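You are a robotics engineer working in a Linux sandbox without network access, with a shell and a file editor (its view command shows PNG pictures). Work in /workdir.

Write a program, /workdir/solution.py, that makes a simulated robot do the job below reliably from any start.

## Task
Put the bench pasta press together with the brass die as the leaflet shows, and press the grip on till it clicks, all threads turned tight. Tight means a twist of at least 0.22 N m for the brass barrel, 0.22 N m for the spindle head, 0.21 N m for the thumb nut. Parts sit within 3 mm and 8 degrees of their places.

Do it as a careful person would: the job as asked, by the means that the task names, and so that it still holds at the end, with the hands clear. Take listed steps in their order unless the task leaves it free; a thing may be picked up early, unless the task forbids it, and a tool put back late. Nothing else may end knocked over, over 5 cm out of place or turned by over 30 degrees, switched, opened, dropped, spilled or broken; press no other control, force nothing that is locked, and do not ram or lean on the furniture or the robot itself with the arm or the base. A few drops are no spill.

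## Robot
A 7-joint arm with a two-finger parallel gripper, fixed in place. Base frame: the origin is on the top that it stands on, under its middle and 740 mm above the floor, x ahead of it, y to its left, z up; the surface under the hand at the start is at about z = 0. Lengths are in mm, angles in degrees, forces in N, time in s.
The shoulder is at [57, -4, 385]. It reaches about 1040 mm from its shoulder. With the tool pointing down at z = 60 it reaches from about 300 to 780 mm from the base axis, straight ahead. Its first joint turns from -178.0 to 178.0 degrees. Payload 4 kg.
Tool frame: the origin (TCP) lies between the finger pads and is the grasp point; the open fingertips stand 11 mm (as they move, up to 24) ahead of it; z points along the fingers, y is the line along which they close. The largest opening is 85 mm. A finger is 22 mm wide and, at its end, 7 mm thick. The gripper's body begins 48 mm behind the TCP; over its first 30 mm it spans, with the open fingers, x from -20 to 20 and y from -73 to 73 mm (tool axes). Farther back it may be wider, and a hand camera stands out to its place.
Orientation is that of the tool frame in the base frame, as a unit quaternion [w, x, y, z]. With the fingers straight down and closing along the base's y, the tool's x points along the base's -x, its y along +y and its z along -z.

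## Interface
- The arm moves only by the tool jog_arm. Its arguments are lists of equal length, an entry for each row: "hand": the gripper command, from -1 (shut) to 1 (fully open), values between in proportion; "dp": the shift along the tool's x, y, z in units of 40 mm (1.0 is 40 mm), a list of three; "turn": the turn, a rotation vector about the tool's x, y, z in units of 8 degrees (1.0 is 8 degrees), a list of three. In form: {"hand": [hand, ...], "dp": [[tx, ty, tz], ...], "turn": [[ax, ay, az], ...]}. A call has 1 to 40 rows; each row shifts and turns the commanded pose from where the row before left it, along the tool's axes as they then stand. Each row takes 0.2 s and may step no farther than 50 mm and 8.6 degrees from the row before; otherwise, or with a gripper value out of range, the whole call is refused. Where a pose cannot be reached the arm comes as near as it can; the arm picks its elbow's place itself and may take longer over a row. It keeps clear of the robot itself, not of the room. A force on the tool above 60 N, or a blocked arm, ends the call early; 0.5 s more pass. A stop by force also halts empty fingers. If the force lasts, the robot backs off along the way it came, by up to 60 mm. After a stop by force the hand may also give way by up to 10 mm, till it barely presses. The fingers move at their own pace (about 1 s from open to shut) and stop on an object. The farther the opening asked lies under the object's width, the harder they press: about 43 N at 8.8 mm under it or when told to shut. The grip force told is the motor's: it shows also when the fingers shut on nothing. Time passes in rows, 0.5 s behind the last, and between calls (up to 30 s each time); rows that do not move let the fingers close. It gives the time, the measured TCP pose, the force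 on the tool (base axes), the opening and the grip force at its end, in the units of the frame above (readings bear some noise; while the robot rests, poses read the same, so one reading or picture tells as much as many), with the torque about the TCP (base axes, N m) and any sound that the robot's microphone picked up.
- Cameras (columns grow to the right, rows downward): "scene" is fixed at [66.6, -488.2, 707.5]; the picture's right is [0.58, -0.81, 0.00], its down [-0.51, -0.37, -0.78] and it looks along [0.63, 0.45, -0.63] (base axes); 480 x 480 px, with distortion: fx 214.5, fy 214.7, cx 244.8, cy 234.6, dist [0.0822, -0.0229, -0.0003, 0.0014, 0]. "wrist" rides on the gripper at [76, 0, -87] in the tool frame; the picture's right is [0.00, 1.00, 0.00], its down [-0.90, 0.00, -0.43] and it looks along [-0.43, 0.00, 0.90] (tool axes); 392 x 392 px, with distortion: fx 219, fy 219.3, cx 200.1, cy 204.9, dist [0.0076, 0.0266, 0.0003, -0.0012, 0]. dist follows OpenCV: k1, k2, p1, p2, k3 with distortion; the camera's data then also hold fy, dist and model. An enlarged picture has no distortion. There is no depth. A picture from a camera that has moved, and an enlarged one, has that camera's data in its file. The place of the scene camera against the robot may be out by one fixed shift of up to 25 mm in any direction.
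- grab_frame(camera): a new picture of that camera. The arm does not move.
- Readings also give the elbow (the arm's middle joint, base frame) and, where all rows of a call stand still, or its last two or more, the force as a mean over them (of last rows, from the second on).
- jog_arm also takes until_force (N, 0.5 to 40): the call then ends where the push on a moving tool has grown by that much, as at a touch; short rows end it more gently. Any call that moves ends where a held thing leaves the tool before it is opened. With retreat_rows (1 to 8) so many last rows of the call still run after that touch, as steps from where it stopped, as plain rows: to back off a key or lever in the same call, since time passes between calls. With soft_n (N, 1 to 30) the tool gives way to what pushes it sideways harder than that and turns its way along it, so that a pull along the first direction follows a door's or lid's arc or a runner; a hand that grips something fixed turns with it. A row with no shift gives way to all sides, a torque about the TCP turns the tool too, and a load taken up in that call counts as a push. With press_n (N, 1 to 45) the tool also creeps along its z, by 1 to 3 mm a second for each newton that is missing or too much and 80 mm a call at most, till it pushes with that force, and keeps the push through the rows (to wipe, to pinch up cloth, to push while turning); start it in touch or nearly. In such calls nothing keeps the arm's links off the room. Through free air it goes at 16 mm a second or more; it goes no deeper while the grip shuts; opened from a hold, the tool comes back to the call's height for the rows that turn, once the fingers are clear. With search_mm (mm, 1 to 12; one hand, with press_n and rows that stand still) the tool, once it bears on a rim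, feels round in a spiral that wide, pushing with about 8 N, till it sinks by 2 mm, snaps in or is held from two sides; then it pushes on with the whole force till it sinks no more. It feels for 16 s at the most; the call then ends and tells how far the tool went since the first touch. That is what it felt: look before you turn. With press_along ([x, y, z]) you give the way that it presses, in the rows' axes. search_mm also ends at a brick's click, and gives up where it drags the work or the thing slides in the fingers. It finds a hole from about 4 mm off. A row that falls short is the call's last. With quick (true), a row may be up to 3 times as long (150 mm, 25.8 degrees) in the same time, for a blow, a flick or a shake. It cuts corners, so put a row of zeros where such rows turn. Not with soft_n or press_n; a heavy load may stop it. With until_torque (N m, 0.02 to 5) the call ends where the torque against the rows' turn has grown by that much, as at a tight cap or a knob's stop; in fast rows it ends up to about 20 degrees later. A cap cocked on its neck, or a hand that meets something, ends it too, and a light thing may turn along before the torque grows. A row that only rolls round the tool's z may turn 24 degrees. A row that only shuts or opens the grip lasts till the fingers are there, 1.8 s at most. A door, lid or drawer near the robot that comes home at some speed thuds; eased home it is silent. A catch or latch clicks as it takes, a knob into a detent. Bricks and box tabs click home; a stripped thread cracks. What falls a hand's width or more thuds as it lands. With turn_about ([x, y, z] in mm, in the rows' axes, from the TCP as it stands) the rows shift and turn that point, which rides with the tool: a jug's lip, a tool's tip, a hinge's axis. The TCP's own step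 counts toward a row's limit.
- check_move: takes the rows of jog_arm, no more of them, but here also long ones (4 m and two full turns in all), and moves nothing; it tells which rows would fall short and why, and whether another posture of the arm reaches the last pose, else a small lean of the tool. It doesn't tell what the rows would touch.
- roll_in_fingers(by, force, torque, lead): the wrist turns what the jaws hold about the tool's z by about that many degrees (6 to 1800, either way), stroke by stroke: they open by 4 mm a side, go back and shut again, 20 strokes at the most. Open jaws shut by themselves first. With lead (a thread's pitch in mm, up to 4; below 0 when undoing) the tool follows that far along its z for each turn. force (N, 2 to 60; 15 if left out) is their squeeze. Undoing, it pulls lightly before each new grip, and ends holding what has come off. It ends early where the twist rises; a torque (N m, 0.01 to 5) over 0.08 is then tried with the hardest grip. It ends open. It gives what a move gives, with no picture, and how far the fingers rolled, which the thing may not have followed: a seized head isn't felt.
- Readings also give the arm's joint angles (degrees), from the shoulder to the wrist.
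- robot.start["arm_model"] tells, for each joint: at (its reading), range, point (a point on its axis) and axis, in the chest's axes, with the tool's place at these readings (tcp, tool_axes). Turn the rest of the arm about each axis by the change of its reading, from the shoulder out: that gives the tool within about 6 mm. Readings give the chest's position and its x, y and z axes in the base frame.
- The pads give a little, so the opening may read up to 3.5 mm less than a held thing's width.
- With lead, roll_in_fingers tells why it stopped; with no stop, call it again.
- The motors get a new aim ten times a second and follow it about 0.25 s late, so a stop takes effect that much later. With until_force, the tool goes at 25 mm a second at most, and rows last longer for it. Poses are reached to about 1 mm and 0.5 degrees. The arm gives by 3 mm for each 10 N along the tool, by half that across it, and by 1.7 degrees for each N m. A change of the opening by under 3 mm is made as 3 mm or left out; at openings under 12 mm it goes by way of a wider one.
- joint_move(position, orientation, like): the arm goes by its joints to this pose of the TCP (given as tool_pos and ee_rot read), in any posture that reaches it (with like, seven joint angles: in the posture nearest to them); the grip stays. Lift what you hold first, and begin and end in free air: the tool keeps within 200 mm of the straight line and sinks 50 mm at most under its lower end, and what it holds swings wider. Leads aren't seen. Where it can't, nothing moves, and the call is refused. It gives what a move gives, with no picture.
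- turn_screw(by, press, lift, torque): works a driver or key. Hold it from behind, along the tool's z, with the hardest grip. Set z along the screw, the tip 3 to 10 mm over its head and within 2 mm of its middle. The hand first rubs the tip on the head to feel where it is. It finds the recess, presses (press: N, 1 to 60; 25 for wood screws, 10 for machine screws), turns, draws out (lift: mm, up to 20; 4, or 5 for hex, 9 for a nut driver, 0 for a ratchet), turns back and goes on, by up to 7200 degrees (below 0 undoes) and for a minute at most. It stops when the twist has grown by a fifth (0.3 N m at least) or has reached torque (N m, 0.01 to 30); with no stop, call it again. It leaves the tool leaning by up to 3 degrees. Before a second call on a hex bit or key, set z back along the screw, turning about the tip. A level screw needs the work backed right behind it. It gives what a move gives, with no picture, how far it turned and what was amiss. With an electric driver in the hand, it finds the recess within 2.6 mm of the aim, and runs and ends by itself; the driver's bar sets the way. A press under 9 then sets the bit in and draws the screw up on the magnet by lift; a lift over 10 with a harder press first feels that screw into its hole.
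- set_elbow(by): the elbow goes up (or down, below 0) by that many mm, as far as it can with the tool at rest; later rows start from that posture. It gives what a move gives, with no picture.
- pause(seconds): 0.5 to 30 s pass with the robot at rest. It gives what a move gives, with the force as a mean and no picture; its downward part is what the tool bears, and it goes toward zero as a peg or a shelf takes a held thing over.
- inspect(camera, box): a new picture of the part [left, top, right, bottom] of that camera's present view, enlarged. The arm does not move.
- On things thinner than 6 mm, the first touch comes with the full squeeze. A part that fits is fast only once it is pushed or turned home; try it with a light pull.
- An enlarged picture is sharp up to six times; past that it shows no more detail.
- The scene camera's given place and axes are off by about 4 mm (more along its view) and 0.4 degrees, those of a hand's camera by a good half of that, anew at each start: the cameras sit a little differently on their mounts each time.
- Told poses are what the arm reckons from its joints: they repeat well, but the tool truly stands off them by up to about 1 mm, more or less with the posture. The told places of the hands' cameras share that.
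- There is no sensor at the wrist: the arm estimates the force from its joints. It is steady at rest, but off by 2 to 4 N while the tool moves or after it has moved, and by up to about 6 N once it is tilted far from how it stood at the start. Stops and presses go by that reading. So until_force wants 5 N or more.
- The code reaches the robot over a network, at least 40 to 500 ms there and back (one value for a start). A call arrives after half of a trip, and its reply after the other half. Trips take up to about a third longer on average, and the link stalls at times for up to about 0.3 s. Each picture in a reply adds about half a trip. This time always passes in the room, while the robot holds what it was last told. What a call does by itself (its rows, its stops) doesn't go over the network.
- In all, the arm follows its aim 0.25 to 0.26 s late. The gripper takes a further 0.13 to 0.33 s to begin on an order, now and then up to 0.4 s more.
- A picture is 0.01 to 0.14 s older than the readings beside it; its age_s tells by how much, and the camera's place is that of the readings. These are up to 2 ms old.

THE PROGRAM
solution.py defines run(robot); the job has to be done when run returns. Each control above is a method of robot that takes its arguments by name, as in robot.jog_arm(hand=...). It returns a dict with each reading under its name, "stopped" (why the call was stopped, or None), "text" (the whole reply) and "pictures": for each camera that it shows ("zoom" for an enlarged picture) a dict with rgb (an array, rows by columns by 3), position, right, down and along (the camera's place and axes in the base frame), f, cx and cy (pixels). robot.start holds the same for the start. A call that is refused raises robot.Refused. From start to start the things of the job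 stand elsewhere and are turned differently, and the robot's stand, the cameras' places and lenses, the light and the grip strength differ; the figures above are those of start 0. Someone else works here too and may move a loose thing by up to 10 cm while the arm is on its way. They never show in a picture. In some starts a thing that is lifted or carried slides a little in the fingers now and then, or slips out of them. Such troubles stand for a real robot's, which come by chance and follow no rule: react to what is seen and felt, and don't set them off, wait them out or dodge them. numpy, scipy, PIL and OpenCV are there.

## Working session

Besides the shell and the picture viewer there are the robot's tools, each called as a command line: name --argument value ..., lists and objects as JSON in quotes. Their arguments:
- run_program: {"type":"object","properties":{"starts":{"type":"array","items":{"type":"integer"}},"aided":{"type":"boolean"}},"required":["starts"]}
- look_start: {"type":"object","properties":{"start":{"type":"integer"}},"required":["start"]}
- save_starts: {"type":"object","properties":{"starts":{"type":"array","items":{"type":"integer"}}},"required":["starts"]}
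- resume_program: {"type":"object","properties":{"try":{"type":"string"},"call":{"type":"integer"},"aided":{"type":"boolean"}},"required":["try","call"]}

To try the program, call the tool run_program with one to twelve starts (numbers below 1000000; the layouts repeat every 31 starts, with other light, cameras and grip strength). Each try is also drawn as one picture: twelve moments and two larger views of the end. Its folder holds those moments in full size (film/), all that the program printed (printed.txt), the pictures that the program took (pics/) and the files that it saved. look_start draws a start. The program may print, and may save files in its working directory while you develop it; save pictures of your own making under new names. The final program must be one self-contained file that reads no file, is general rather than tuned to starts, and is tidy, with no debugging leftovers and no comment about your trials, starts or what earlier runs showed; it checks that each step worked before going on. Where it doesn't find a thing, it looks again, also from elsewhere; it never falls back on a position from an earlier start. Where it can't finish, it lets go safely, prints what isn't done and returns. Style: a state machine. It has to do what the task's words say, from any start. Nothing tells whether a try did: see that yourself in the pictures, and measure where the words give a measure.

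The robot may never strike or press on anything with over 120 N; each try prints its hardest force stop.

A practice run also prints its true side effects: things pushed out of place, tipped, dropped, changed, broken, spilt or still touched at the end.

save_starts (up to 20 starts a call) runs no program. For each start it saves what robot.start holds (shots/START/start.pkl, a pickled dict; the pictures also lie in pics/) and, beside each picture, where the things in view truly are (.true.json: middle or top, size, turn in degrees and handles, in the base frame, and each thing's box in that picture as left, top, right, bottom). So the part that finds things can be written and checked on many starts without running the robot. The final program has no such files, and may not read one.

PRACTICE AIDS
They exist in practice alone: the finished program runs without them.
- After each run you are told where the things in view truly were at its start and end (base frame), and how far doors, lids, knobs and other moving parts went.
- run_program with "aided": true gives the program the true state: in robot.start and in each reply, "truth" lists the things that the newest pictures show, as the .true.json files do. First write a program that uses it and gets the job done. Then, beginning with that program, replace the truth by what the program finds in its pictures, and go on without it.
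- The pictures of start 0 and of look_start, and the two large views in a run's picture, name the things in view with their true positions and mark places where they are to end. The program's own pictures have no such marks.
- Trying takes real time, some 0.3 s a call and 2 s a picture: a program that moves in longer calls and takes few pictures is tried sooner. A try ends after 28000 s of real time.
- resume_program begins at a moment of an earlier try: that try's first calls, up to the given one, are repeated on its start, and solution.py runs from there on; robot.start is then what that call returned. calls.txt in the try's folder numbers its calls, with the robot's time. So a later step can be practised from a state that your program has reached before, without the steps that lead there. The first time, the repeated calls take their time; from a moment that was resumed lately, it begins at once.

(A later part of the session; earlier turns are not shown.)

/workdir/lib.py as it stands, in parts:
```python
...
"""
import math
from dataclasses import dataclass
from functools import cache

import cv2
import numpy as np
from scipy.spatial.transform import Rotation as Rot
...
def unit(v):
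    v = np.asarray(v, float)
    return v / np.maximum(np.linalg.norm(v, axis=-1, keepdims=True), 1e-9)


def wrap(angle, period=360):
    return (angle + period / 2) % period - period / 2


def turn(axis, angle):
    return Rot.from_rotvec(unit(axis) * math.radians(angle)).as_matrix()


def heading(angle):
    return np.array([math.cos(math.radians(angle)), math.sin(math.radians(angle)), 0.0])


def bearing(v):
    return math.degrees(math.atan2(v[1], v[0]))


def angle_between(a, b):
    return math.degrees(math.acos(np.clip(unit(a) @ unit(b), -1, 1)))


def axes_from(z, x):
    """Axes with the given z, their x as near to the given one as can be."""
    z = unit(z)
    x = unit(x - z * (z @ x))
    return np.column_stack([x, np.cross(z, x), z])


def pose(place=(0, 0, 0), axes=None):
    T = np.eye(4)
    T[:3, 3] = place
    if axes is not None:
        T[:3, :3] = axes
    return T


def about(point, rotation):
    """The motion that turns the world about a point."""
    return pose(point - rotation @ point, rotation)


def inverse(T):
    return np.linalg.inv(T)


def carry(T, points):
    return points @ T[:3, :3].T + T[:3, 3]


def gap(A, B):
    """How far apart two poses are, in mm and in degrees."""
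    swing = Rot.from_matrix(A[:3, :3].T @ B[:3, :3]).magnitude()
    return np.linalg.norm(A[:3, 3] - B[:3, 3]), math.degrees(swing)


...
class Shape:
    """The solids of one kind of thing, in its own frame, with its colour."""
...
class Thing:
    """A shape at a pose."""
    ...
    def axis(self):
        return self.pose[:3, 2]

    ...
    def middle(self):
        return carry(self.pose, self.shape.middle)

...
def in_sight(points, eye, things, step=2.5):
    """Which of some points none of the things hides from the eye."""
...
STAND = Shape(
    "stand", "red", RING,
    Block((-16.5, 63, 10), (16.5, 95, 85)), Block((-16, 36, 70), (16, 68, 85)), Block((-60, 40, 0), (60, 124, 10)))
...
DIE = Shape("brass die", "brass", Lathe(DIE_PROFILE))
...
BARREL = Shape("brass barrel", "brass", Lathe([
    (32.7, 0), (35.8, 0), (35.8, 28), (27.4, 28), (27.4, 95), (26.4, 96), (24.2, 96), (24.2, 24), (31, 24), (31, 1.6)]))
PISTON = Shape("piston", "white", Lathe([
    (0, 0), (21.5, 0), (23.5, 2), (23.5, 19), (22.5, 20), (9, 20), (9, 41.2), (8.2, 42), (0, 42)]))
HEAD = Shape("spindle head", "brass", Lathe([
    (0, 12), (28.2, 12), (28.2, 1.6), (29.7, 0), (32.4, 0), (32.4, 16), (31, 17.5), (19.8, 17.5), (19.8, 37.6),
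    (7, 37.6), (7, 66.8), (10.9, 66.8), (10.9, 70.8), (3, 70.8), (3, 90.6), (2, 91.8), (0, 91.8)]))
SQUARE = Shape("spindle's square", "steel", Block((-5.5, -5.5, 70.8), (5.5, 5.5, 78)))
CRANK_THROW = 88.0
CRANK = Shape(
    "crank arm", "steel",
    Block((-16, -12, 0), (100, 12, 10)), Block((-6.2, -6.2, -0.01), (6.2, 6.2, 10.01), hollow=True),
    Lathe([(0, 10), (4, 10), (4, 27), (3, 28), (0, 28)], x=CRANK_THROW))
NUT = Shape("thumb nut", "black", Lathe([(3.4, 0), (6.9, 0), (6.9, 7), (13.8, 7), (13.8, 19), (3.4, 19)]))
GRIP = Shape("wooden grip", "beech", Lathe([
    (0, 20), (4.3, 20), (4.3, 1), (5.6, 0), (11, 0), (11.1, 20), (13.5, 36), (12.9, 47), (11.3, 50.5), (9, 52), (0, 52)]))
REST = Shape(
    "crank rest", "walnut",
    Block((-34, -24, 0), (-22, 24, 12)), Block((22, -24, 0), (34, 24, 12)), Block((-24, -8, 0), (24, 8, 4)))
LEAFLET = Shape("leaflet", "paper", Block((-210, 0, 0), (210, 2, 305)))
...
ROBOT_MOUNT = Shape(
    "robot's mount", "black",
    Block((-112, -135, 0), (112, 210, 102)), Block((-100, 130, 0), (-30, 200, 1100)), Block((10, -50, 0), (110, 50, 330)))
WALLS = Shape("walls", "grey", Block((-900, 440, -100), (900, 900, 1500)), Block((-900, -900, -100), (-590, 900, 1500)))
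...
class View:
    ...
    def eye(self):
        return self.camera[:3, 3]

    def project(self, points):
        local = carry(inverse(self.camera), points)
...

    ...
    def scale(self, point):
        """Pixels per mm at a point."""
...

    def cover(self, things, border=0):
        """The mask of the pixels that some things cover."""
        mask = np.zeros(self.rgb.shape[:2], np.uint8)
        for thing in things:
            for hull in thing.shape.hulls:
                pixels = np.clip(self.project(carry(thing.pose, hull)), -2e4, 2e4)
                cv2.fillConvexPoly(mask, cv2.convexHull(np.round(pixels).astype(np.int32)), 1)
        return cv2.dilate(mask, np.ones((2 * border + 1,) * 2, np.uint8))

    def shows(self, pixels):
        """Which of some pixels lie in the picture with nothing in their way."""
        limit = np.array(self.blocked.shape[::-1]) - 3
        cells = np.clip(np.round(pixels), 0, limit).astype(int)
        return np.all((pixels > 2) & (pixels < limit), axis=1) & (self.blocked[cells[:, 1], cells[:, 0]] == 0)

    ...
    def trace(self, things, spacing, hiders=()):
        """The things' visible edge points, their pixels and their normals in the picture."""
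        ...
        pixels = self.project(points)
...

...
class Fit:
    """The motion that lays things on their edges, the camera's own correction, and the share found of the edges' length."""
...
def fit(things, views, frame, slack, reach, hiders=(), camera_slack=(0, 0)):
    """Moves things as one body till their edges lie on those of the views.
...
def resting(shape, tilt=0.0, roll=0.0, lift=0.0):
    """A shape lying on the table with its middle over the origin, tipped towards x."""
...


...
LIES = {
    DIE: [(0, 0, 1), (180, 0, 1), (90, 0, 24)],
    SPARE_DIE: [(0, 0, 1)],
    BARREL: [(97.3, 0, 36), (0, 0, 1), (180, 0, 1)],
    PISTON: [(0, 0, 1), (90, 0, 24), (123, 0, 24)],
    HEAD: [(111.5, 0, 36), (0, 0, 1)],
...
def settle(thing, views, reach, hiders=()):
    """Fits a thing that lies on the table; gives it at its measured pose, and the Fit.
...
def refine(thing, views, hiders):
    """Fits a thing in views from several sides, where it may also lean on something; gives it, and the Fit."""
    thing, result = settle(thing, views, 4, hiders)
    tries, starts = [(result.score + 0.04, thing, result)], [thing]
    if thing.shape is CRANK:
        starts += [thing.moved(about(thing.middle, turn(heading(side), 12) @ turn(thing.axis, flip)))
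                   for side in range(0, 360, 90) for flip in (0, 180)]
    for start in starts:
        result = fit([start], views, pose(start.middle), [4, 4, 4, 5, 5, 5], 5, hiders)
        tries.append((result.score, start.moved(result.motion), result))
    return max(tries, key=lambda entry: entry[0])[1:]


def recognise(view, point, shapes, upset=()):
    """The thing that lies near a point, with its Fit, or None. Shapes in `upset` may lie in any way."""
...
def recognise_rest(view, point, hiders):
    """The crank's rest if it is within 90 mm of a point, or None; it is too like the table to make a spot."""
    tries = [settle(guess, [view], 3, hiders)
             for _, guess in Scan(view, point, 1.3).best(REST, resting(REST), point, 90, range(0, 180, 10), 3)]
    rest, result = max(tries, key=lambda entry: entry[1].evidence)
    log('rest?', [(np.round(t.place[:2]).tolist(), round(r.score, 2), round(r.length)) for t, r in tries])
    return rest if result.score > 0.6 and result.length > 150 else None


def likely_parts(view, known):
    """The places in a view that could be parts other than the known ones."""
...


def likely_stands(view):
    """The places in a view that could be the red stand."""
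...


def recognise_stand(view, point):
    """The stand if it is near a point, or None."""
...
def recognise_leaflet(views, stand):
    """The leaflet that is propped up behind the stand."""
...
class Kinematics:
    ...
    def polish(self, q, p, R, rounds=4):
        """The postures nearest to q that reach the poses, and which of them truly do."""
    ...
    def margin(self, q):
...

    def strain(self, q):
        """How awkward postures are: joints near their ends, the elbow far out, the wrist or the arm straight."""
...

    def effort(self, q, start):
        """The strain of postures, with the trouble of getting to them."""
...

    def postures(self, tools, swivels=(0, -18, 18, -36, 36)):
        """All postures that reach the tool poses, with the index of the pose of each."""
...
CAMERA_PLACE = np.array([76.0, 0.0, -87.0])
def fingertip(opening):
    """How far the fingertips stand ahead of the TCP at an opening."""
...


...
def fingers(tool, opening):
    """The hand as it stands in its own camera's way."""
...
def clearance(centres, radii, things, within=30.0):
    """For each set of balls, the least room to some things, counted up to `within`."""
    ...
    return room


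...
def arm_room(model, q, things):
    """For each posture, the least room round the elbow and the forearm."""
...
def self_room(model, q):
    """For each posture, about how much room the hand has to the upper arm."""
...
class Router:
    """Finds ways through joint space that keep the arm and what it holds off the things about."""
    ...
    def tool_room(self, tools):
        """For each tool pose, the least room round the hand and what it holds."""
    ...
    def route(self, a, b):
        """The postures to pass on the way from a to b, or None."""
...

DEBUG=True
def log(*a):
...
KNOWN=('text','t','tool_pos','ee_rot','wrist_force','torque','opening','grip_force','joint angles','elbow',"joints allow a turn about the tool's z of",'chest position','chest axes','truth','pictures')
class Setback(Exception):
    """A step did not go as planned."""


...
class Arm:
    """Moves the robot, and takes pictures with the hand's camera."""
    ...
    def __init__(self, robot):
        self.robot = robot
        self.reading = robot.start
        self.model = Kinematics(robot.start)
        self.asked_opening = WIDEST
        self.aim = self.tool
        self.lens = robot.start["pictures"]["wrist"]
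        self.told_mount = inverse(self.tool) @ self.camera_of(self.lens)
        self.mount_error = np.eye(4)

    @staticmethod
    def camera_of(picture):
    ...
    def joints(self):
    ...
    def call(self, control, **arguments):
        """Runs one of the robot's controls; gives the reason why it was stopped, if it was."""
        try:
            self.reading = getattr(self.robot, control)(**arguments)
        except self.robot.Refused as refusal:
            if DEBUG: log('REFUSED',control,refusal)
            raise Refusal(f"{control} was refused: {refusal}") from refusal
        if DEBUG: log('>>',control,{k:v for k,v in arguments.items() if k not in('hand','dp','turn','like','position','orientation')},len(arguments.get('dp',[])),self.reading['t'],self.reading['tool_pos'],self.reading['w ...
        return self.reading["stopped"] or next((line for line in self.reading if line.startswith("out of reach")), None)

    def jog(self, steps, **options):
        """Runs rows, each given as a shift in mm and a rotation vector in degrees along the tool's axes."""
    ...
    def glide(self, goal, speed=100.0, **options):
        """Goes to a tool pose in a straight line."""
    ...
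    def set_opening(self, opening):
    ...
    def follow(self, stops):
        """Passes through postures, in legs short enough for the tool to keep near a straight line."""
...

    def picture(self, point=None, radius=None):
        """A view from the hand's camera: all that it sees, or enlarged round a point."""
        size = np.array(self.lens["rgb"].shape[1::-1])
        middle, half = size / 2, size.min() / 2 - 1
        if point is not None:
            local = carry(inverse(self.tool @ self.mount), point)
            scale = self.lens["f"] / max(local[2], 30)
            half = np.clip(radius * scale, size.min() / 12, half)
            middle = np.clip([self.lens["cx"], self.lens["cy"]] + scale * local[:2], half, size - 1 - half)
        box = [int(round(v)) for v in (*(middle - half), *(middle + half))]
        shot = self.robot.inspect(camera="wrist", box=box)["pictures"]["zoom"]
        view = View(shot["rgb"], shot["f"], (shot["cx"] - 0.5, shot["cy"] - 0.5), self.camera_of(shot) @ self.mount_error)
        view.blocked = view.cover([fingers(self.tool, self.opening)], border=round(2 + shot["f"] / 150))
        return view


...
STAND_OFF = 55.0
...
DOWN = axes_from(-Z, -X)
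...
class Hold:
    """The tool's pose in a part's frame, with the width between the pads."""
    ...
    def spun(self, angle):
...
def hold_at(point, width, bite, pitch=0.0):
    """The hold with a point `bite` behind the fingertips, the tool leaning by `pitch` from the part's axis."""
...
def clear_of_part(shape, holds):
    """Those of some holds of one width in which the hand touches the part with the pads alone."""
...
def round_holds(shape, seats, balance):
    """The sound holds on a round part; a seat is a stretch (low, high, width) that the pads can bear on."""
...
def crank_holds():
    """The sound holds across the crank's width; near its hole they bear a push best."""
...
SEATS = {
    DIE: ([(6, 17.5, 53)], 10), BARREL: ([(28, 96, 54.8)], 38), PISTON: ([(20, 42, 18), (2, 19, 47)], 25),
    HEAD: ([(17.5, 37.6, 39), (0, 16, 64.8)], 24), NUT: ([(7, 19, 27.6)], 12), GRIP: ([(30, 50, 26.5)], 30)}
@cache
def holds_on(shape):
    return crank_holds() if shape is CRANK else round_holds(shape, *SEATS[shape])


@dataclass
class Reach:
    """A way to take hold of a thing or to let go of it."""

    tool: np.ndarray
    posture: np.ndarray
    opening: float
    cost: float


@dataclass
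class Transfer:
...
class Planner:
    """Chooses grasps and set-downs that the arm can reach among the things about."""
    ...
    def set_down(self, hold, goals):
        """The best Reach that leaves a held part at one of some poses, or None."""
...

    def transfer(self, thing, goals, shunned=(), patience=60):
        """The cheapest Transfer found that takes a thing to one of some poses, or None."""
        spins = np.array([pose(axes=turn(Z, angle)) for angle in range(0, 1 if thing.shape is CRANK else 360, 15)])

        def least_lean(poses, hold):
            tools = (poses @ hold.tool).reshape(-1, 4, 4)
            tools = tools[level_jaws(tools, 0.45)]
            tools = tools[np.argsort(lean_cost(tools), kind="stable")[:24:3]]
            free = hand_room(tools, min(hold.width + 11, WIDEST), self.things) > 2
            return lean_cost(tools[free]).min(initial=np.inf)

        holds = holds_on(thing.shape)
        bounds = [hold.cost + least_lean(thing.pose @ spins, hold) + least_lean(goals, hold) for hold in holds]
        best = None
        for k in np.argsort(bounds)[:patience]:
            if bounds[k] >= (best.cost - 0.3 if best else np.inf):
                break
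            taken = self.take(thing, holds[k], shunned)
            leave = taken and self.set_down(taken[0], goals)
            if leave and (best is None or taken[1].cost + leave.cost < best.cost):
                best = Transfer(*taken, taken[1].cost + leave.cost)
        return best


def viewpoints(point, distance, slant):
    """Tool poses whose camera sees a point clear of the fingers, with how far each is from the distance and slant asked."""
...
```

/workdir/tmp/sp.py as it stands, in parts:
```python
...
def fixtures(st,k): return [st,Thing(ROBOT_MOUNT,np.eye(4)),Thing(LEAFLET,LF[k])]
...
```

View /workdir/tmp/m.png

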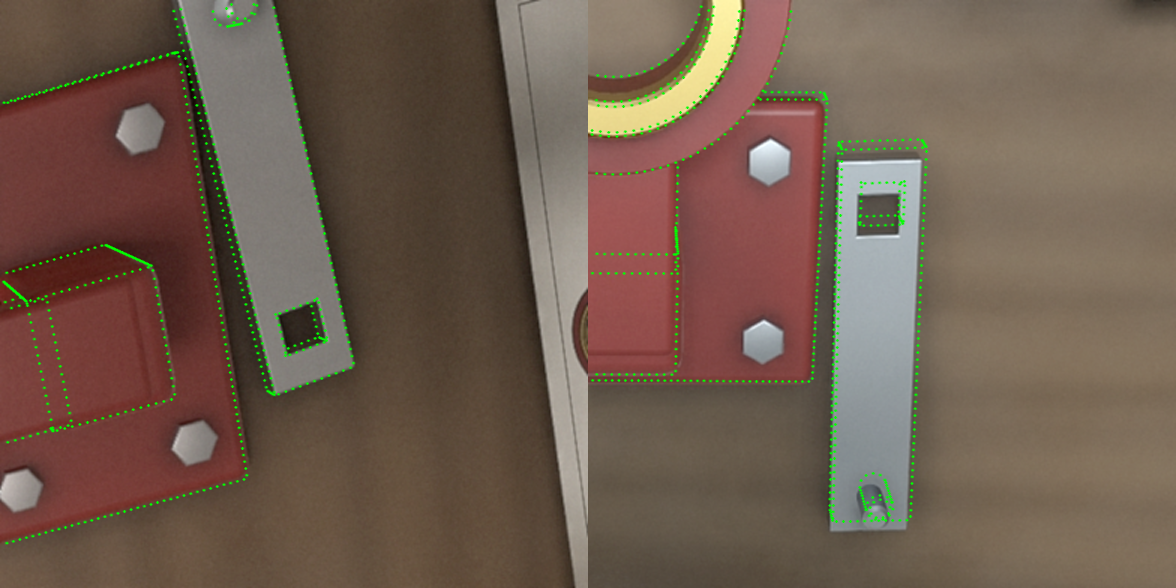

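```bash
cd /workdir; cat dev/t_m5.py dev/t_m6.py dev/t_m7.py dev/t_m8.py; grep -h 'roll_in' runs/02[4-6]*/log.txt runs/02[4-6]*/printed.txt | cut -c1-520 | tail -8
```

```text
def run(robot):
    x,a,c=resumed(robot); del x.W[PISTON],x.W[CRANK]; st=[x.W[k] for k in (STAND,DIE,BARREL)]; t=x.W[HEAD]=Thing(HEAD,pose([389.2,299.9,174])); yaw=-36.3
    a.asked_opening=12; x.held=Thing(CRANK,inverse(pose(X*14)@hold(5,0,3,24))); x.inhand()
    top=t.place+Z*91.8
    a.jog(np.zeros((4,6)),press_n=12,search_mm=3); print('AT',x.held.moved(a.tool).place-t.place); k=x.inhand()
    if k.place[2]-t.place[2]>73: return
    a.set_opening(46); x.held=None; a.glide(pose(Z*70)@a.aim)
    v=a.picture(k.middle,70); r=fit([k],[v],k.pose,[1,1,2,3,3,3],2); k=x.W[CRANK]=k.moved(r.motion); print('crank',r.score,k.place-t.place,k.axis*57.3,bearing(k.pose[:3,0]),yaw)
    x.pick(NUT,[hold(15,0,6,27.6,r) for r in range(0,360,30)],27.6,48)
    g=hover(x,[t,k],top,10); a.glide(pose(Z*3)@g); a.glide(pose(-Z*14)@g,10,until_force=6); print('AT',x.held.moved(a.tool).place-t.place); x.inhand()
    a.call('roll_in_fingers',by=1800,force=20,torque=.35,lead=1.5); a.aim=a.tool; x.held=None; look(x,Thing(NUT,pose(t.place+Z*83)),[k])
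def run(robot):
    x,a,c=resumed(robot); del x.W[PISTON]; t=x.W[HEAD]=Thing(HEAD,pose([389.5,299.7,174])); yaw=-37
    k=x.W[CRANK]=Thing(CRANK,pose(t.place+Z*70.8,turn(Z,yaw))); n=x.W[NUT]=Thing(NUT,pose(t.place+Z*81))
    for i in range(3):
        st=a.call('roll_in_fingers',by=1800,force=20,torque=.35,lead=1); a.aim=a.tool; look(x,n,[k])
        if st: break
    a.set_opening(50); a.glide(pose(Z*70)@a.aim)
    v=a.picture(k.middle,70); r=fit([k],[v],k.pose,[1,1,2,3,3,3],2,hiders=[n]); k=x.W[CRANK]=k.moved(r.motion); print('crank',r.score,k.place-t.place,k.axis*57.3,bearing(k.pose[:3,0]))
    top=carry(k.pose,X*88+Z*28); print('pin',top)
    g=direct(x,GRIP,[k],top,20)
def run(robot):
    x,a,c=resumed(robot); del x.W[PISTON]; t=x.W[HEAD]=Thing(HEAD,pose([389.5,299.7,174])); yaw=-37.8
    k=x.W[CRANK]=Thing(CRANK,pose(t.place+Z*70.3,turn(Z,yaw))); n=x.W[NUT]=Thing(NUT,pose(t.place+Z*80.3))
    g=x.W[GRIP]=Thing(GRIP,pose(carry(k.pose,X*88+Z*12)))
    a.set_opening(0); top=g.place+Z*52
    x.go([pose(top+Z*(fingertip(0)+15),axes_from(-Z,heading(j))) for j in range(0,360,30)]); a.picture(top,40)
    a.glide(pose(-Z*25)@a.aim,10,until_force=6); print('touch',a.tool[2,3]-fingertip(0)-52,a.reading.get('heard'))
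    for n_ in (12,24,36,45):
        a.jog(np.zeros((6,6)),press_n=n_); print(n_,a.tool[2,3]-fingertip(0)-52,a.force,a.reading.get('heard'))
        if a.reading.get('heard'): break
    a.glide(pose(Z*60)@a.aim); a.picture(g.middle,40)
def run(robot):
    x,a,c=resumed(robot); del x.W[PISTON]; t=x.W[HEAD]=Thing(HEAD,pose([389.7,299.9,174])); yaw=-37.8
    k=x.W[CRANK]=Thing(CRANK,pose(t.place+Z*70.3,turn(Z,yaw))); n=x.W[NUT]=Thing(NUT,pose(t.place+Z*80.3))
    g=x.W[GRIP]=Thing(GRIP,pose(carry(k.pose,X*88+Z*10)))
    a.set_opening(44)
    G=pose(n.place,turn(Z,bearing(c)+180+70))@hold_at(Z*15,27.6,6).tool
    x.go([pose(Z*60)@G]); a.glide(G,until_force=10)
    def show(tag):
        T={t['name']:t for t in robot.grab_frame(camera='scene')['truth']+robot.grab_frame(camera='wrist')['truth']}
        print(tag,[T[n]['yaw'] if n in T else None for n in ('brass barrel','spindle head','crank arm','thumb nut')],a.reading.get('fingers rolled'),a.reading.get('strokes'),a.reading.get('heard'),(a.reading['stopped'] or '')[:40],round(a.reading['t']),a.joints[6])
        return T
    print(show('start')['thumb nut'])
    for tq in (.25,.35,.45,.6,.8,1.0,1.3):
        a.call('roll_in_fingers',by=170,force=20,torque=tq,lead=1); show(tq)
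        if a.reading.get('heard'): break
>> roll_in_fingers {'by': 1800, 'force': 20, 'torque': 0.35, 'lead': 1} 0 630.8 [390.0, 300.2, 288.7] [1.4, 0.9, -1.8] [-0.18, 0.33, -0.05] 41.5 0.0 [57, 26, 22, 97, -10, 59, -47] {'stopped': 'the twist at the wrist rose to the torque asked for', 'mean force': [1.16, 1.03, -1.69], 'fingers rolled': 424.0, 'strokes': 5} []
>> roll_in_fingers {'by': 170, 'force': 20, 'torque': 0.25, 'lead': 1} 0 703.7 [389.9, 300.0, 287.3] [0.5, 1.0, -2.3] [-0.23, 0.26, 0.0] 41.3 0.1 [42, 25, 0, 97, 0, 57, 64] {'stopped': 'the twist at the wrist rose to the torque asked for', 'mean force': [0.42, 1.03, -2.35], 'fingers rolled': 1.0, 'strokes': 2} []
>> roll_in_fingers {'by': 170, 'force': 20, 'torque': 0.35, 'lead': 1} 0 716.3 [389.9, 300.4, 287.2] [-0.3, 0.3, -0.8] [-0.08, 0.07, -0.03] 41.3 0.1 [42, 25, 0, 97, 0, 58, 60] {'stopped': 'the twist at the wrist rose to the torque asked for', 'mean force': [-0.37, 0.35, -0.88], 'fingers rolled': 1.0, 'strokes': 2} []
>> roll_in_fingers {'by': 170, 'force': 20, 'torque': 0.45, 'lead': 1} 0 728.7 [389.7, 300.6, 286.9] [0.6, 0.7, -1.1] [-0.17, 0.17, -0.05] 41.5 0.1 [42, 25, 0, 97, 0, 58, 56] {'stopped': 'the twist at the wrist rose to the torque asked for', 'mean force': [0.47, 0.56, -1.12], 'fingers rolled': 1.0, 'strokes': 2} []
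>> roll_in_fingers {'by': 170, 'force': 20, 'torque': 0.6, 'lead': 1} 0 739.5 [390.3, 299.6, 287.1] [-0.7, 1.0, -1.6] [-0.22, 0.03, -0.03] 41.5 0.2 [58, 26, 23, 98, -11, 58, -102] {'mean force': [-0.57, 1.1, -1.41], 'fingers rolled': 170.0, 'strokes': 2} []
>> roll_in_fingers {'by': 170, 'force': 20, 'torque': 0.8, 'lead': 1} 0 768.9 [390.3, 299.8, 287.3] [0.0, 0.3, -0.4] [0.03, 0.15, -0.15] 42.0 0.0 [69, 29, 40, 98, -21, 61, -94] {'stopped': 'it turns too hard, or the strokes slip, at about 0.61 N m', 'mean force': [-0.08, 0.39, -0.34], 'fingers rolled': 101.0, 'strokes': 4} []
>> roll_in_fingers {'by': 170, 'force': 20, 'torque': 1.0, 'lead': 1} 0 790.0 [390.0, 299.5, 287.5] [-1.2, 1.3, -1.2] [-0.22, 0.02, -0.1] 42.0 0.1 [71, 29, 43, 98, -22, 62, -142] {'mean force': [-0.9, 0.87, -1.24], 'fingers rolled': 170.0, 'strokes': 3} []
>> roll_in_fingers {'by': 170, 'force': 20, 'torque': 1.3, 'lead': 1} 0 808.3 [390.2, 300.0, 287.9] [1.5, -1.2, -2.4] [0.16, 0.4, -0.03] 40.8 0.0 [84, 40, 70, 98, -39, 71, -175] {'mean force': [1.23, -1.15, -2.32], 'fingers rolled': 170.0, 'strokes': 2} []
```

```bash
cd /workdir; python - <<'E'
import re
p='src/60_plan.py'; s=open(p).read()
s=s.replace('''@cache
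def holds_on(shape):
    return crank_holds() if shape is CRANK else round_holds(shape, *SEATS[shape])
''','''@cache
def holds_on(shape):
    """The holds in which a part can be mounted."""
    return crank_holds() if shape is CRANK else round_holds(shape, *SEATS[shape])


@cache
def carrying_holds_on(shape):
    """The holds in which a part can be moved on the table; the crank can also be taken by its pin."""
    if shape is not CRANK:
        return holds_on(shape)
    on_pin = [Hold(pose(X * CRANK_THROW) @ hold_at(Z * 20, 8, 6, pitch).spun(side).tool, 8, 3 + abs(heading(side)[0]))
              for pitch in (0, -20, 20, -40, 40) for side in range(0, 360, 30)]
    return holds_on(CRANK) + clear_of_part(CRANK, on_pin)
''')
s=s.replace("def transfer(self, thing, goals, shunned=(), patience=60):","def transfer(self, thing, holds, goals, shunned):")
s=s.replace("        holds = holds_on(thing.shape)\n        bounds","        bounds").replace("np.argsort(bounds)[:patience]","np.argsort(bounds)")
open(p,'w').write(s)

p='src/30_fit.py'; s=open(p).read()
s=s.replace('''            for hull in thing.shape.hulls:
                pixels = np.clip(self.project(carry(thing.pose, hull)), -2e4, 2e4)
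                cv2.fillConvexPoly(mask, cv2.convexHull(np.round(pixels).astype(np.int32)), 1)
''','''            for hull in (carry(thing.pose, hull) for hull in thing.shape.hulls):
                if ((hull - self.eye) @ self.camera[:3, 2]).max() > 1:
                    pixels = np.clip(self.project(hull), -2e4, 2e4)
                    cv2.fillConvexPoly(mask, cv2.convexHull(np.round(pixels).astype(np.int32)), 1)
''')
open(p,'w').write(s)

p='src/35_find.py'; s=open(p).read()
s=s.replace("for t, r in tries])\n    return rest","for t, r in tries])  #D\n    return rest")
s=s.replace('''        starts += [thing.moved(about(thing.middle, turn(heading(side), 12) @ turn(thing.axis, flip)))
                   for side in range(0, 360, 90) for flip in (0, 180)]
''','''        starts += [thing.moved(about(thing.middle, turn(heading(side), 12) @ turn(thing.axis, flip)))
                   for side in range(0, 360, 90) for flip in (0, 180)]
        for shift in (-7, 7):
            slid, result = settle(thing.moved(pose(thing.pose[:3, 0] * shift)), views, 3, hiders)
            tries.append((result.score + 0.04, slid, result))
''')
open(p,'w').write(s)

p='src/50_arm.py'; s=open(p).read()
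a=s.index('DEBUG=True'); b=s.index('class Setback')
s=s[:a]+'''import time  #D
np.set_printoptions(precision=1,suppress=True,linewidth=250)  #D
def log(*a):  #D
    with open('log.txt','a') as f: print(*a,file=f)  #D
KNOWN=('text','t','tool_pos','ee_rot','wrist_force','torque','opening','grip_force','joint angles','elbow',"joints allow a turn about the tool's z of",'chest position','chest axes','truth','pictures','mean force')  #D
COUNT=[0,0]  #D
SEEN=[]  #D
'''+s[b:]
s=s.replace("            if DEBUG: log('REFUSED',control,refusal)\n","            log('REFUSED',control,refusal)  #D\n")
s=re.sub(r"        if DEBUG: log\('>>'.*\n", '''        COUNT[0]+=1; log('>>',COUNT[0],control,{k:v for k,v in arguments.items() if k not in('hand','dp','turn','like','position','orientation','press_along')},len(arguments.get('dp',[])),self.reading['t'],self.reading['tool_pos'],self.reading['wrist_force'],self.reading['torque'][2],self.reading['opening'],np.round(self.joints).astype(int).tolist(),{k:str(v)[:110] for k,v in self.reading.items() if k not in KNOWN and v is not None and not k.startswith('stopped in')})  #D
        self.heard += str(self.reading.get("heard") or "")
''', s)
s=s.replace("        self.mount_error = np.eye(4)\n","        self.mount_error = np.eye(4)\n        self.heard = \"\"\n")
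s=s.replace('''        view.blocked = view.cover([fingers(self.tool, self.opening)], border=round(2 + shot["f"] / 150))
''','''        view.blocked = view.cover([fingers(self.tool, self.opening)], border=round(2 + shot["f"] / 150))
        COUNT[0]+=1; COUNT[1]+=1; view.n=COUNT[0]; view.tool=self.tool; view.opening=self.opening; view.truth={t['name']:t for t in reply.get('truth',[])}; SEEN.append(view); del SEEN[:-8]  #D
''')
s=s.replace('''        shot = self.robot.inspect(camera="wrist", box=box)["pictures"]["zoom"]
''','''        reply = self.robot.inspect(camera="wrist", box=box)
        shot = reply["pictures"]["zoom"]
''')
s=s.replace('''    def picture(self, point=None''','''    def stroke(self, angle, **options):
        """Turns what lies between the jaws and lets go of it; gives the reason why it ended early, if it did."""
        stopped = self.call("roll_in_fingers", by=angle, force=25, **options)
        self.aim, self.asked_opening = self.tool, self.opening
        return stopped

    def picture(self, point=None''')
open(p,'w').write(s)
E
cat > src/65_bench.py <<'E'
# ---------------------------------------------------------------- the steps of the leaflet, and what is on the bench

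@dataclass
class Thread:
    """The hold for turning a part, the thread's pitch, and the twist to stop at."""

    hold: Hold
    lead: float
    torque: float


@dataclass
class Step:
    """The heights of a part's underside as it begins to go on, as it is let go, and at home."""

    shape: Shape
    entry: float
    rest: float
    home: float
    thread: Thread = None

    @property
    def slides_home(self):
        return self.rest - self.home > 10


STEPS = [
    Step(DIE, 100, 95.5, 94),
    Step(BARREL, 112, 96, 90, Thread(hold_at(Z * 80, 54.8, 12), 2, 0.42)),
    Step(PISTON, 186, 158, 112),
    Step(HEAD, 186, 179.3, 173.4, Thread(hold_at(Z * 31, 39, 6), 2, 0.42)),
    Step(CRANK, 265.2, 244.3, 244.3),
    Step(NUT, 265.2, 259.6, 254.3, Thread(hold_at(Z * 15, 27.6, 6), 1, 0.33)),
    Step(GRIP, 272.3, 256.3, 254.3)]
STEP_OF = {step.shape: step for step in STEPS}
HEAD_TRAVEL = 1086.0


class Bench:
    """What is known of the things on the bench."""

    def __init__(self):
        self.fixtures = {ROBOT_MOUNT: Thing(ROBOT_MOUNT, np.eye(4))}
        self.mounted = {}
        self.loose = {}
        self.upset = set()

    @property
    def stand(self):
        return self.fixtures[STAND]

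    @property
    def stack(self):
        return [self.stand, *self.mounted.values()]

    def set_stand(self, stand):
        self.fixtures.update({STAND: stand, WALLS: Thing(WALLS, stand.pose)})

    def things(self, without=None):
        everything = [*self.fixtures.values(), *self.mounted.values(), *self.loose.values()]
        return [thing for thing in everything if thing.shape is not without]

    def hiders(self, *without):
        """The things that may stand between the camera and some others."""
        return [thing for thing in self.things(WALLS) if thing.shape not in without]

    def standing(self):
        """The tall things that stay where they are."""
        return self.hiders(REST, *self.loose)

    def on_table(self, point):
        x, y, _ = carry(inverse(self.stand.pose), point)
        return -570 < x < 610 and -400 < y < 400

    def note(self, thing):
        """Takes down where a loose thing is; whatever was thought to be there has gone."""
        self.loose = {shape: other for shape, other in self.loose.items() if np.linalg.norm(other.middle - thing.middle) > 20}
        self.loose[thing.shape] = thing

    def seats(self, shape, height):
        """The poses that a part can have at a height over its place, in sets, the best set first."""
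        place = carry(self.mounted[CRANK].pose, X * CRANK_THROW) if shape is GRIP else self.stand.place
        place = place * [1, 1, 0] + Z * height
        if shape is not CRANK:
            return [np.array([pose(place, turn(Z, yaw)) for yaw in range(0, 360, 15)])]
        shown = bearing(self.stand.pose[:3, 0])
        nearest = shown + wrap(bearing(self.mounted[HEAD].pose[:3, 0]) - shown, 90)
        return [np.array([pose(place, turn(Z, nearest + yaw)) for yaw in yaws]) for yaws in ((0,), (90, 180, 270))]

    def parking(self, part):
        """The poses in which a part could be left on a free piece of the table, in sets, the handiest lie first."""
        grid = carry(self.stand.pose, np.array([(x, y, 0.0) for x in range(-400, 401, 30) for y in range(-310, 141, 30)]))
        room = clearance(grid[:, None] + Z * [[10], [90]], 0.0, self.things(part.shape), 150.0)
        awkward = np.abs(np.linalg.norm(grid, axis=1) - 520) / 3 + np.linalg.norm(grid - part.middle, axis=1) / 15
        spot = grid[np.argmax(room - awkward)]
        sets = []
        for tilt, roll, _ in sorted(LIES[part.shape], key=lambda lie: abs(lie[0]) + abs(lie[1])):
            spins = range(0, 360, 15) if tilt % 180 and part.shape is not CRANK else [0]
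            lies = [resting(part.shape, tilt, roll) @ pose(axes=turn(Z, spin)) for spin in spins]
            sets.append(np.array([pose(spot, turn(Z, yaw)) @ lie for yaw in range(0, 360, 15) for lie in lies]))
        return sets


E
cat > src/70_job.py <<'E'
# ---------------------------------------------------------------- moving, looking and handling

HOVER = 12.0
STROKE = 170.0


class Worker:
    """The arm at the bench: what the states of the job do with it."""

    def __init__(self, robot):
        self.arm, self.bench = Arm(robot), Bench()
        self.model = self.arm.model
        self.held, self.held_width = None, 0.0

    # ---- moving

    def router(self):
        return Router(self.model, self.bench.things(), round(self.arm.opening), self.held)

    def travel(self, postures, costs):
        """Goes to the cheapest of some postures to which a way is free; gives its index."""
        router = self.router()
        for k in np.argsort(costs)[:8]:
            stops = np.isfinite(costs[k]) and router.route(self.arm.joints, postures[k])
            if stops:
                self.arm.follow(stops)
                return k
        raise Setback("there is no free way for the arm")

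    def go_near(self, tool, posture):
        """Goes to a tool pose in a posture like the given one, or else in any."""
        alike, good = self.model.polish(posture[None], tool[None, :3, 3], tool[None, :3, :3], 6)
        q = np.vstack([alike[good], self.model.postures(tool)[0]])
        self.travel(q, np.abs(q - posture).max(1))

    def go_above(self, point, wrist):
        """Goes with the tool pointing down to a point, with the last joint at a given angle."""
        q, _ = self.model.postures(pose(point, axes_from(-Z, point)))
        costs = self.model.strain(q)
        q[:, 6] = wrist
        self.travel(q, costs)

    def clear_away(self, far=60.0):
        """Moves the hand in a straight line into the freest space above or behind it."""
        router, tool = self.router(), self.arm.aim
        ways = [Z, -tool[:3, 2], *(unit(heading(side) + Z * rise) for rise in (2, 0.6) for side in range(0, 360, 45))]
        lines = np.array([[pose(way * s) @ tool for s in np.linspace(0, far, 9)[1:]] for way in ways])
        rooms = np.minimum(router.tool_room(lines.reshape(-1, 4, 4)), 12).reshape(len(ways), -1)
        q, good = self.model.polish(np.tile(self.arm.joints, (len(ways), 1)), lines[:, -1, :3, 3], lines[:, -1, :3, :3], 6)
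        good &= self.model.margin(q).min(1) > 2
        merits = rooms.min(1) + rooms.mean(1) + 12 * np.array(ways)[:, 2] + 100 * good
        return self.arm.glide(lines[np.argmax(merits), -1], 60)

    def back_out(self, opening):
        """Opens the fingers and draws them straight back."""
        self.arm.set_opening(opening)
        self.held = None
        self.arm.glide(self.arm.aim @ pose(-Z * STAND_OFF))

    # ---- looking

    def look_at(self, subject, distance, slant, earlier=()):
        """Goes where the camera has a clear sight of a thing, from another side than in the earlier views."""
        tools, misses = viewpoints(subject.middle, distance, slant)
        eyes = tools[:, :3, :3] @ CAMERA_PLACE + tools[:, :3, 3]
        for view in earlier:
            misses += 3 * (unit(eyes - subject.middle) @ unit(view.eye - subject.middle) > 0.92)
        router = self.router()
        free = np.flatnonzero(router.tool_room(tools) > router.ROOM)
        q, index = self.model.postures(tools[free], (0, -25, 25))
        index = free[index]
        marks = carry(subject.pose, subject.shape.corners[::len(subject.shape.corners) // 25 + 1])
        hiders = self.bench.hiders(subject.shape)
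        hidden = cache(lambda eye: 1 - in_sight(marks, np.array(eye), hiders, 6).mean())
        costs = misses[index] + self.model.effort(q, self.arm.joints) + [5 * hidden(tuple(eye)) for eye in eyes[index].round()]
        costs[np.minimum(arm_room(self.model, q, router.things), self_room(self.model, q)) < router.ROOM] = np.inf
        self.travel(q, costs)

    def picture_of(self, thing):
        return self.arm.picture(thing.middle, 1.1 * thing.shape.radius + 12)

    def sweep(self, found, centre=None, radius=np.inf):
        """Looks closely at what could be loose things in the camera's view; `found` has the evidence for those seen so far."""
        bench, view = self.bench, self.arm.picture()
        shapes = [shape for shape in LIES if shape not in bench.mounted]
        known = lambda: [bench.loose[shape] for shape in found if shape in bench.loose]
        points = [point for point in likely_parts(view, bench.standing() + known())
                  if bench.on_table(point) and (centre is None or math.dist(point[:2], centre[:2]) < radius)]
        for point in points[:14]:
            if view.shows(view.project(point[None]), view.cover(known(), 3))[0]:
                close = self.arm.picture(point, 85)
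                close.blocked |= close.cover(bench.standing(), 4)
                thing, result = recognise(close, point, shapes, bench.upset) or (None, None)
                log('spot',close.n,point,thing and (thing.shape.name,thing.middle,round(result.score,2),round(result.evidence)))  #D
                if thing and result.evidence > found.get(thing.shape, 0):
                    found[thing.shape] = result.evidence
                    bench.note(thing)
        return view

    def sight_stack(self, view, point, things):
        """The shift that takes a point on some mounted things to where the view shows it."""
        hiders = self.bench.hiders(*(thing.shape for thing in things)) + ([self.in_hand] if self.held else [])
        result = fit(things, [view], pose(point), [2, 2, 0.3, 0, 0, 0], 2, hiders)
        note('stack',view,things,result,result.motion[:3,3])  #D
        if result.score < 0.3:
            raise Setback(f"the {things[-1].shape.name} doesn't show where it should be")
        return result.motion[:3, 3] * [1, 1, 0]

    def sight_square(self, views):
        """Measures how the spindle head is turned, from its square."""
        head, tries = self.bench.mounted[HEAD], []
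        head = head.moved(pose(self.sight_stack(views[-1], carry(head.pose, SQUARE.middle), [head])))
        for yaw in range(0, 90, 10):
            square = Thing(SQUARE, pose(head.place, turn(Z, yaw)))
            result = fit([square], views, pose(square.middle), [0.4, 0.4, 0.4, 0, 0, 5], 0.7, [head])
            tries.append((result.score, bearing(square.moved(result.motion).pose[:3, 0])))
        log('square',np.round(np.array(tries)*[100,1]).astype(int).tolist(),'stand',round(bearing(self.bench.stand.pose[:3,0]),1))  #D
        self.bench.mounted[HEAD].pose[:3, :3] = turn(Z, max(tries)[1])

    # ---- handling

    @property
    def in_hand(self):
        return self.held.moved(self.arm.tool)

    @property
    def hold(self):
        return Hold(inverse(self.held.pose), self.held_width)

    def holding(self):
        return -4.5 < self.arm.opening - self.held_width < 3

    def measure_held(self, view=None):
        """Measures how the held part sits in the fingers; it may have slid, or swivelled between the pads."""
        if not self.holding():
            raise Setback(f"the {self.held.shape.name} has left the fingers")
        tool, part = self.arm.tool, self.in_hand
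        view, pads = view or self.picture_of(part), tool @ pose(Z * (fingertip(self.held_width) - 8))
        tries = []
        for swivel, give, doubt in ((0, 2, 0), (0, 6, 0.05), (-12, 3, 0.07), (12, 3, 0.07), (-25, 3, 0.1), (25, 3, 0.1)):
            start = part.moved(about(pads[:3, 3], turn(tool[:3, 1], swivel)))
            result = fit([start], [view], pads, [give, 0.7, give, 1, 4, 1.5], give, self.bench.hiders())
            tries.append((result.score - doubt, start.moved(result.motion)))
        score, seen = max(tries, key=lambda entry: entry[0])
        note('held',view,[seen],Fit(None,None,score),[round(t[0],2) for t in tries],np.array(gap(part.pose,seen.pose)),seen.place)  #D
        if score < 0.3:
            raise Setback(f"the {part.shape.name} doesn't show in the fingers")
        self.held = seen.moved(inverse(tool))

    def bring_over(self, goal_sets, rise):
        """Brings the held part to a height over the best of some poses; gives the Reach for that pose."""
        planner = Planner(self.model, self.bench.things())
        reach = next(filter(None, (planner.set_down(self.hold, goals) for goals in goal_sets)), None)
        if reach is None:
            raise Setback(f"the {self.held.shape.name} can't be set down as it is held")
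        self.go_near(pose(Z * rise) @ reach.tool, reach.posture)
        return reach

    def screw(self, part, back=0.0):
        """Turns a threaded part, first backward by an angle, till the twist has stopped two strokes in a row."""
        arm, step = self.arm, STEP_OF[part.shape]
        thread = step.thread
        arm.set_opening(thread.hold.width + 16)
        tools = np.array([part.pose @ thread.hold.spun(angle).tool for angle in range(0, 360, 30)])
        rise = part.shape.height - thread.hold.tool[2, 3] + fingertip(thread.hold.width) + 30
        q, index = self.model.postures(pose(Z * rise) @ tools)
        grasp = tools[index[self.travel(q, self.model.strain(q) + np.abs(q[:, 6] + back - STROKE / 2) / 30)]]
        grasp = pose(self.sight_stack(self.picture_of(part), part.middle, [part])) @ grasp
        if arm.glide(grasp, 25, until_force=12):
            raise Setback(f"the fingers met something on their way round the {part.shape.name}")
        if back >= 6:
            arm.stroke(-back)
            grasp = grasp @ pose(axes=turn(Z, -back))
        lowest, stops = step.home + thread.hold.tool[2, 3], 0
        for _ in range(math.ceil((step.rest - step.home) / thread.lead * 360 / STROKE) + 8):
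            stops = stops + 1 if arm.stroke(STROKE, lead=thread.lead, torque=thread.torque) else 0
            if stops == 2:
                break
            grasp[2, 3] = np.clip(arm.tool[2, 3], lowest, max(lowest, grasp[2, 3]))
            arm.roll(wrap(bearing(arm.tool[:3, 0]) - bearing(grasp[:3, 0]) + 90) - 90)
            arm.glide(grasp)
        arm.glide(pose(Z * rise) @ arm.aim)
        return stops == 2


# ---------------------------------------------------------------- the job

class State(Enum):
    FIND_STAND = auto()
    CALIBRATE = auto()
    SURVEY = auto()
    LOCATE = auto()
    TAKE = auto()
    PARK = auto()
    MOUNT = auto()
    CHECK = auto()
    FASTEN = auto()
    PRESS = auto()
    RECOVER = auto()
    FINISH = auto()
    GIVE_UP = auto()
    DONE = auto()


class Job(Worker):
    """The state machine: each state has a method of its name that does the work and gives the next state."""

    PATIENCE = 14

    def __init__(self, robot):
        super().__init__(robot)
        self.calibrated = False
        self.checked = True
        self.secured = set()
        self.shunned = []
        self.last_seen = None
        self.setbacks, self.trouble = Counter(), ""

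    def run(self):
        state = State.FIND_STAND
        while state is not State.DONE:
            log('=====',state.name,len(self.bench.mounted),'t',self.arm.reading['t'],'call',COUNT[0]); checkpoint(self,state)  #D
            try:
                state = getattr(self, state.name.lower())()
            except Setback as setback:
                log('SETBACK',setback); print(round(self.arm.reading['t']),COUNT[0],state.name,setback)  #D
                self.trouble = str(setback)
                self.setbacks[len(self.secured)] += 1
                state = State.RECOVER if self.setbacks[len(self.secured)] <= self.PATIENCE else State.GIVE_UP

    @property
    def step(self):
        """The step whose part goes on next."""
        return STEPS[len(self.bench.mounted)]

    def next_task(self):
        """The state that carries the job on from how things stand."""
        if STAND not in self.bench.fixtures:
            return State.FIND_STAND
        if not self.calibrated:
            return State.CALIBRATE
        top = self.bench.stack[-1].shape
        if top is not STAND and not self.checked:
            return State.CHECK
        if top is not STAND and top not in self.secured:
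            return State.PRESS if top is GRIP else State.FASTEN
        if top is GRIP:
            return State.FINISH
        return State.LOCATE if self.step.shape in self.bench.loose else State.SURVEY

    def presume_mounted(self, part_pose=None):
        """Counts the next part as let go on the press, which has yet to be checked."""
        step = self.step
        height = step.rest if step.thread or step.shape is GRIP else step.home
        seat = self.bench.seats(step.shape, height)[0][0]
        self.bench.loose.pop(step.shape, None)
        self.bench.mounted[step.shape] = Thing(step.shape, seat if part_pose is None else pose(seat[:3, 3], part_pose[:3, :3]))
        self.checked = False

    def find_stand(self):
        """Looks for the stand from where the hand is, then all round from higher up, then from either side."""
        start = self.arm.tool[:3, 3] * [1, 1, 0]
        stations = [(turn(Z, side) @ start + Z * 450, wrist) for side in (0, -35, 35) for wrist in (90, -30, -150)]
        for station in [None, *stations]:
            if station:
                self.go_above(*station)
            for point in likely_stands(self.arm.picture()):
                stand = recognise_stand(self.arm.picture(point, 170), point)
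                if stand:
                    self.bench.set_stand(stand)
                    return State.CALIBRATE
        raise Setback("the stand is nowhere to be seen")

    def calibrate(self):
        """Measures the stand, and with it how the camera sits on the hand, from five sides."""
        stand, side, views = self.bench.stand, np.copysign(1, self.arm.joints[6]), []
        for height, wrist in ((470, 135), (470, -15), (170, -15), (170, -135), (170, 105)):
            self.go_above(stand.place + Z * height, side * wrist)
            views.append(self.arm.picture(stand.place + Z * 95, 55 if height < 200 else 70))
        result = fit([stand], views, pose(stand.place + Z * 90), [8, 8, 0, 0, 0, 3], 5, camera_slack=(3, 0.4))
        note('cal',views[-1],[stand.moved(result.motion)],result,result.camera[:3,3],stand.moved(result.motion).place)  #D
        if result.score < 0.4:
            del self.bench.fixtures[STAND]
            raise Setback("what looked like the stand doesn't measure like it")
        self.arm.mount_error = self.arm.mount_error @ result.camera
        self.bench.set_stand(stand.moved(result.motion))
        self.calibrated = True
        return State.SURVEY

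    def survey(self):
        """Looks over the table for the loose things, from more and more places till the next part is found."""
        arm, bench, shape = self.arm, self.bench, self.step.shape
        stand, found = bench.stand, {}
        if self.last_seen is not None:
            self.look_at(Thing(shape, pose(self.last_seen * [1, 1, 0])), 380, 0)
            self.sweep(found, self.last_seen, 300)
        if shape not in found:
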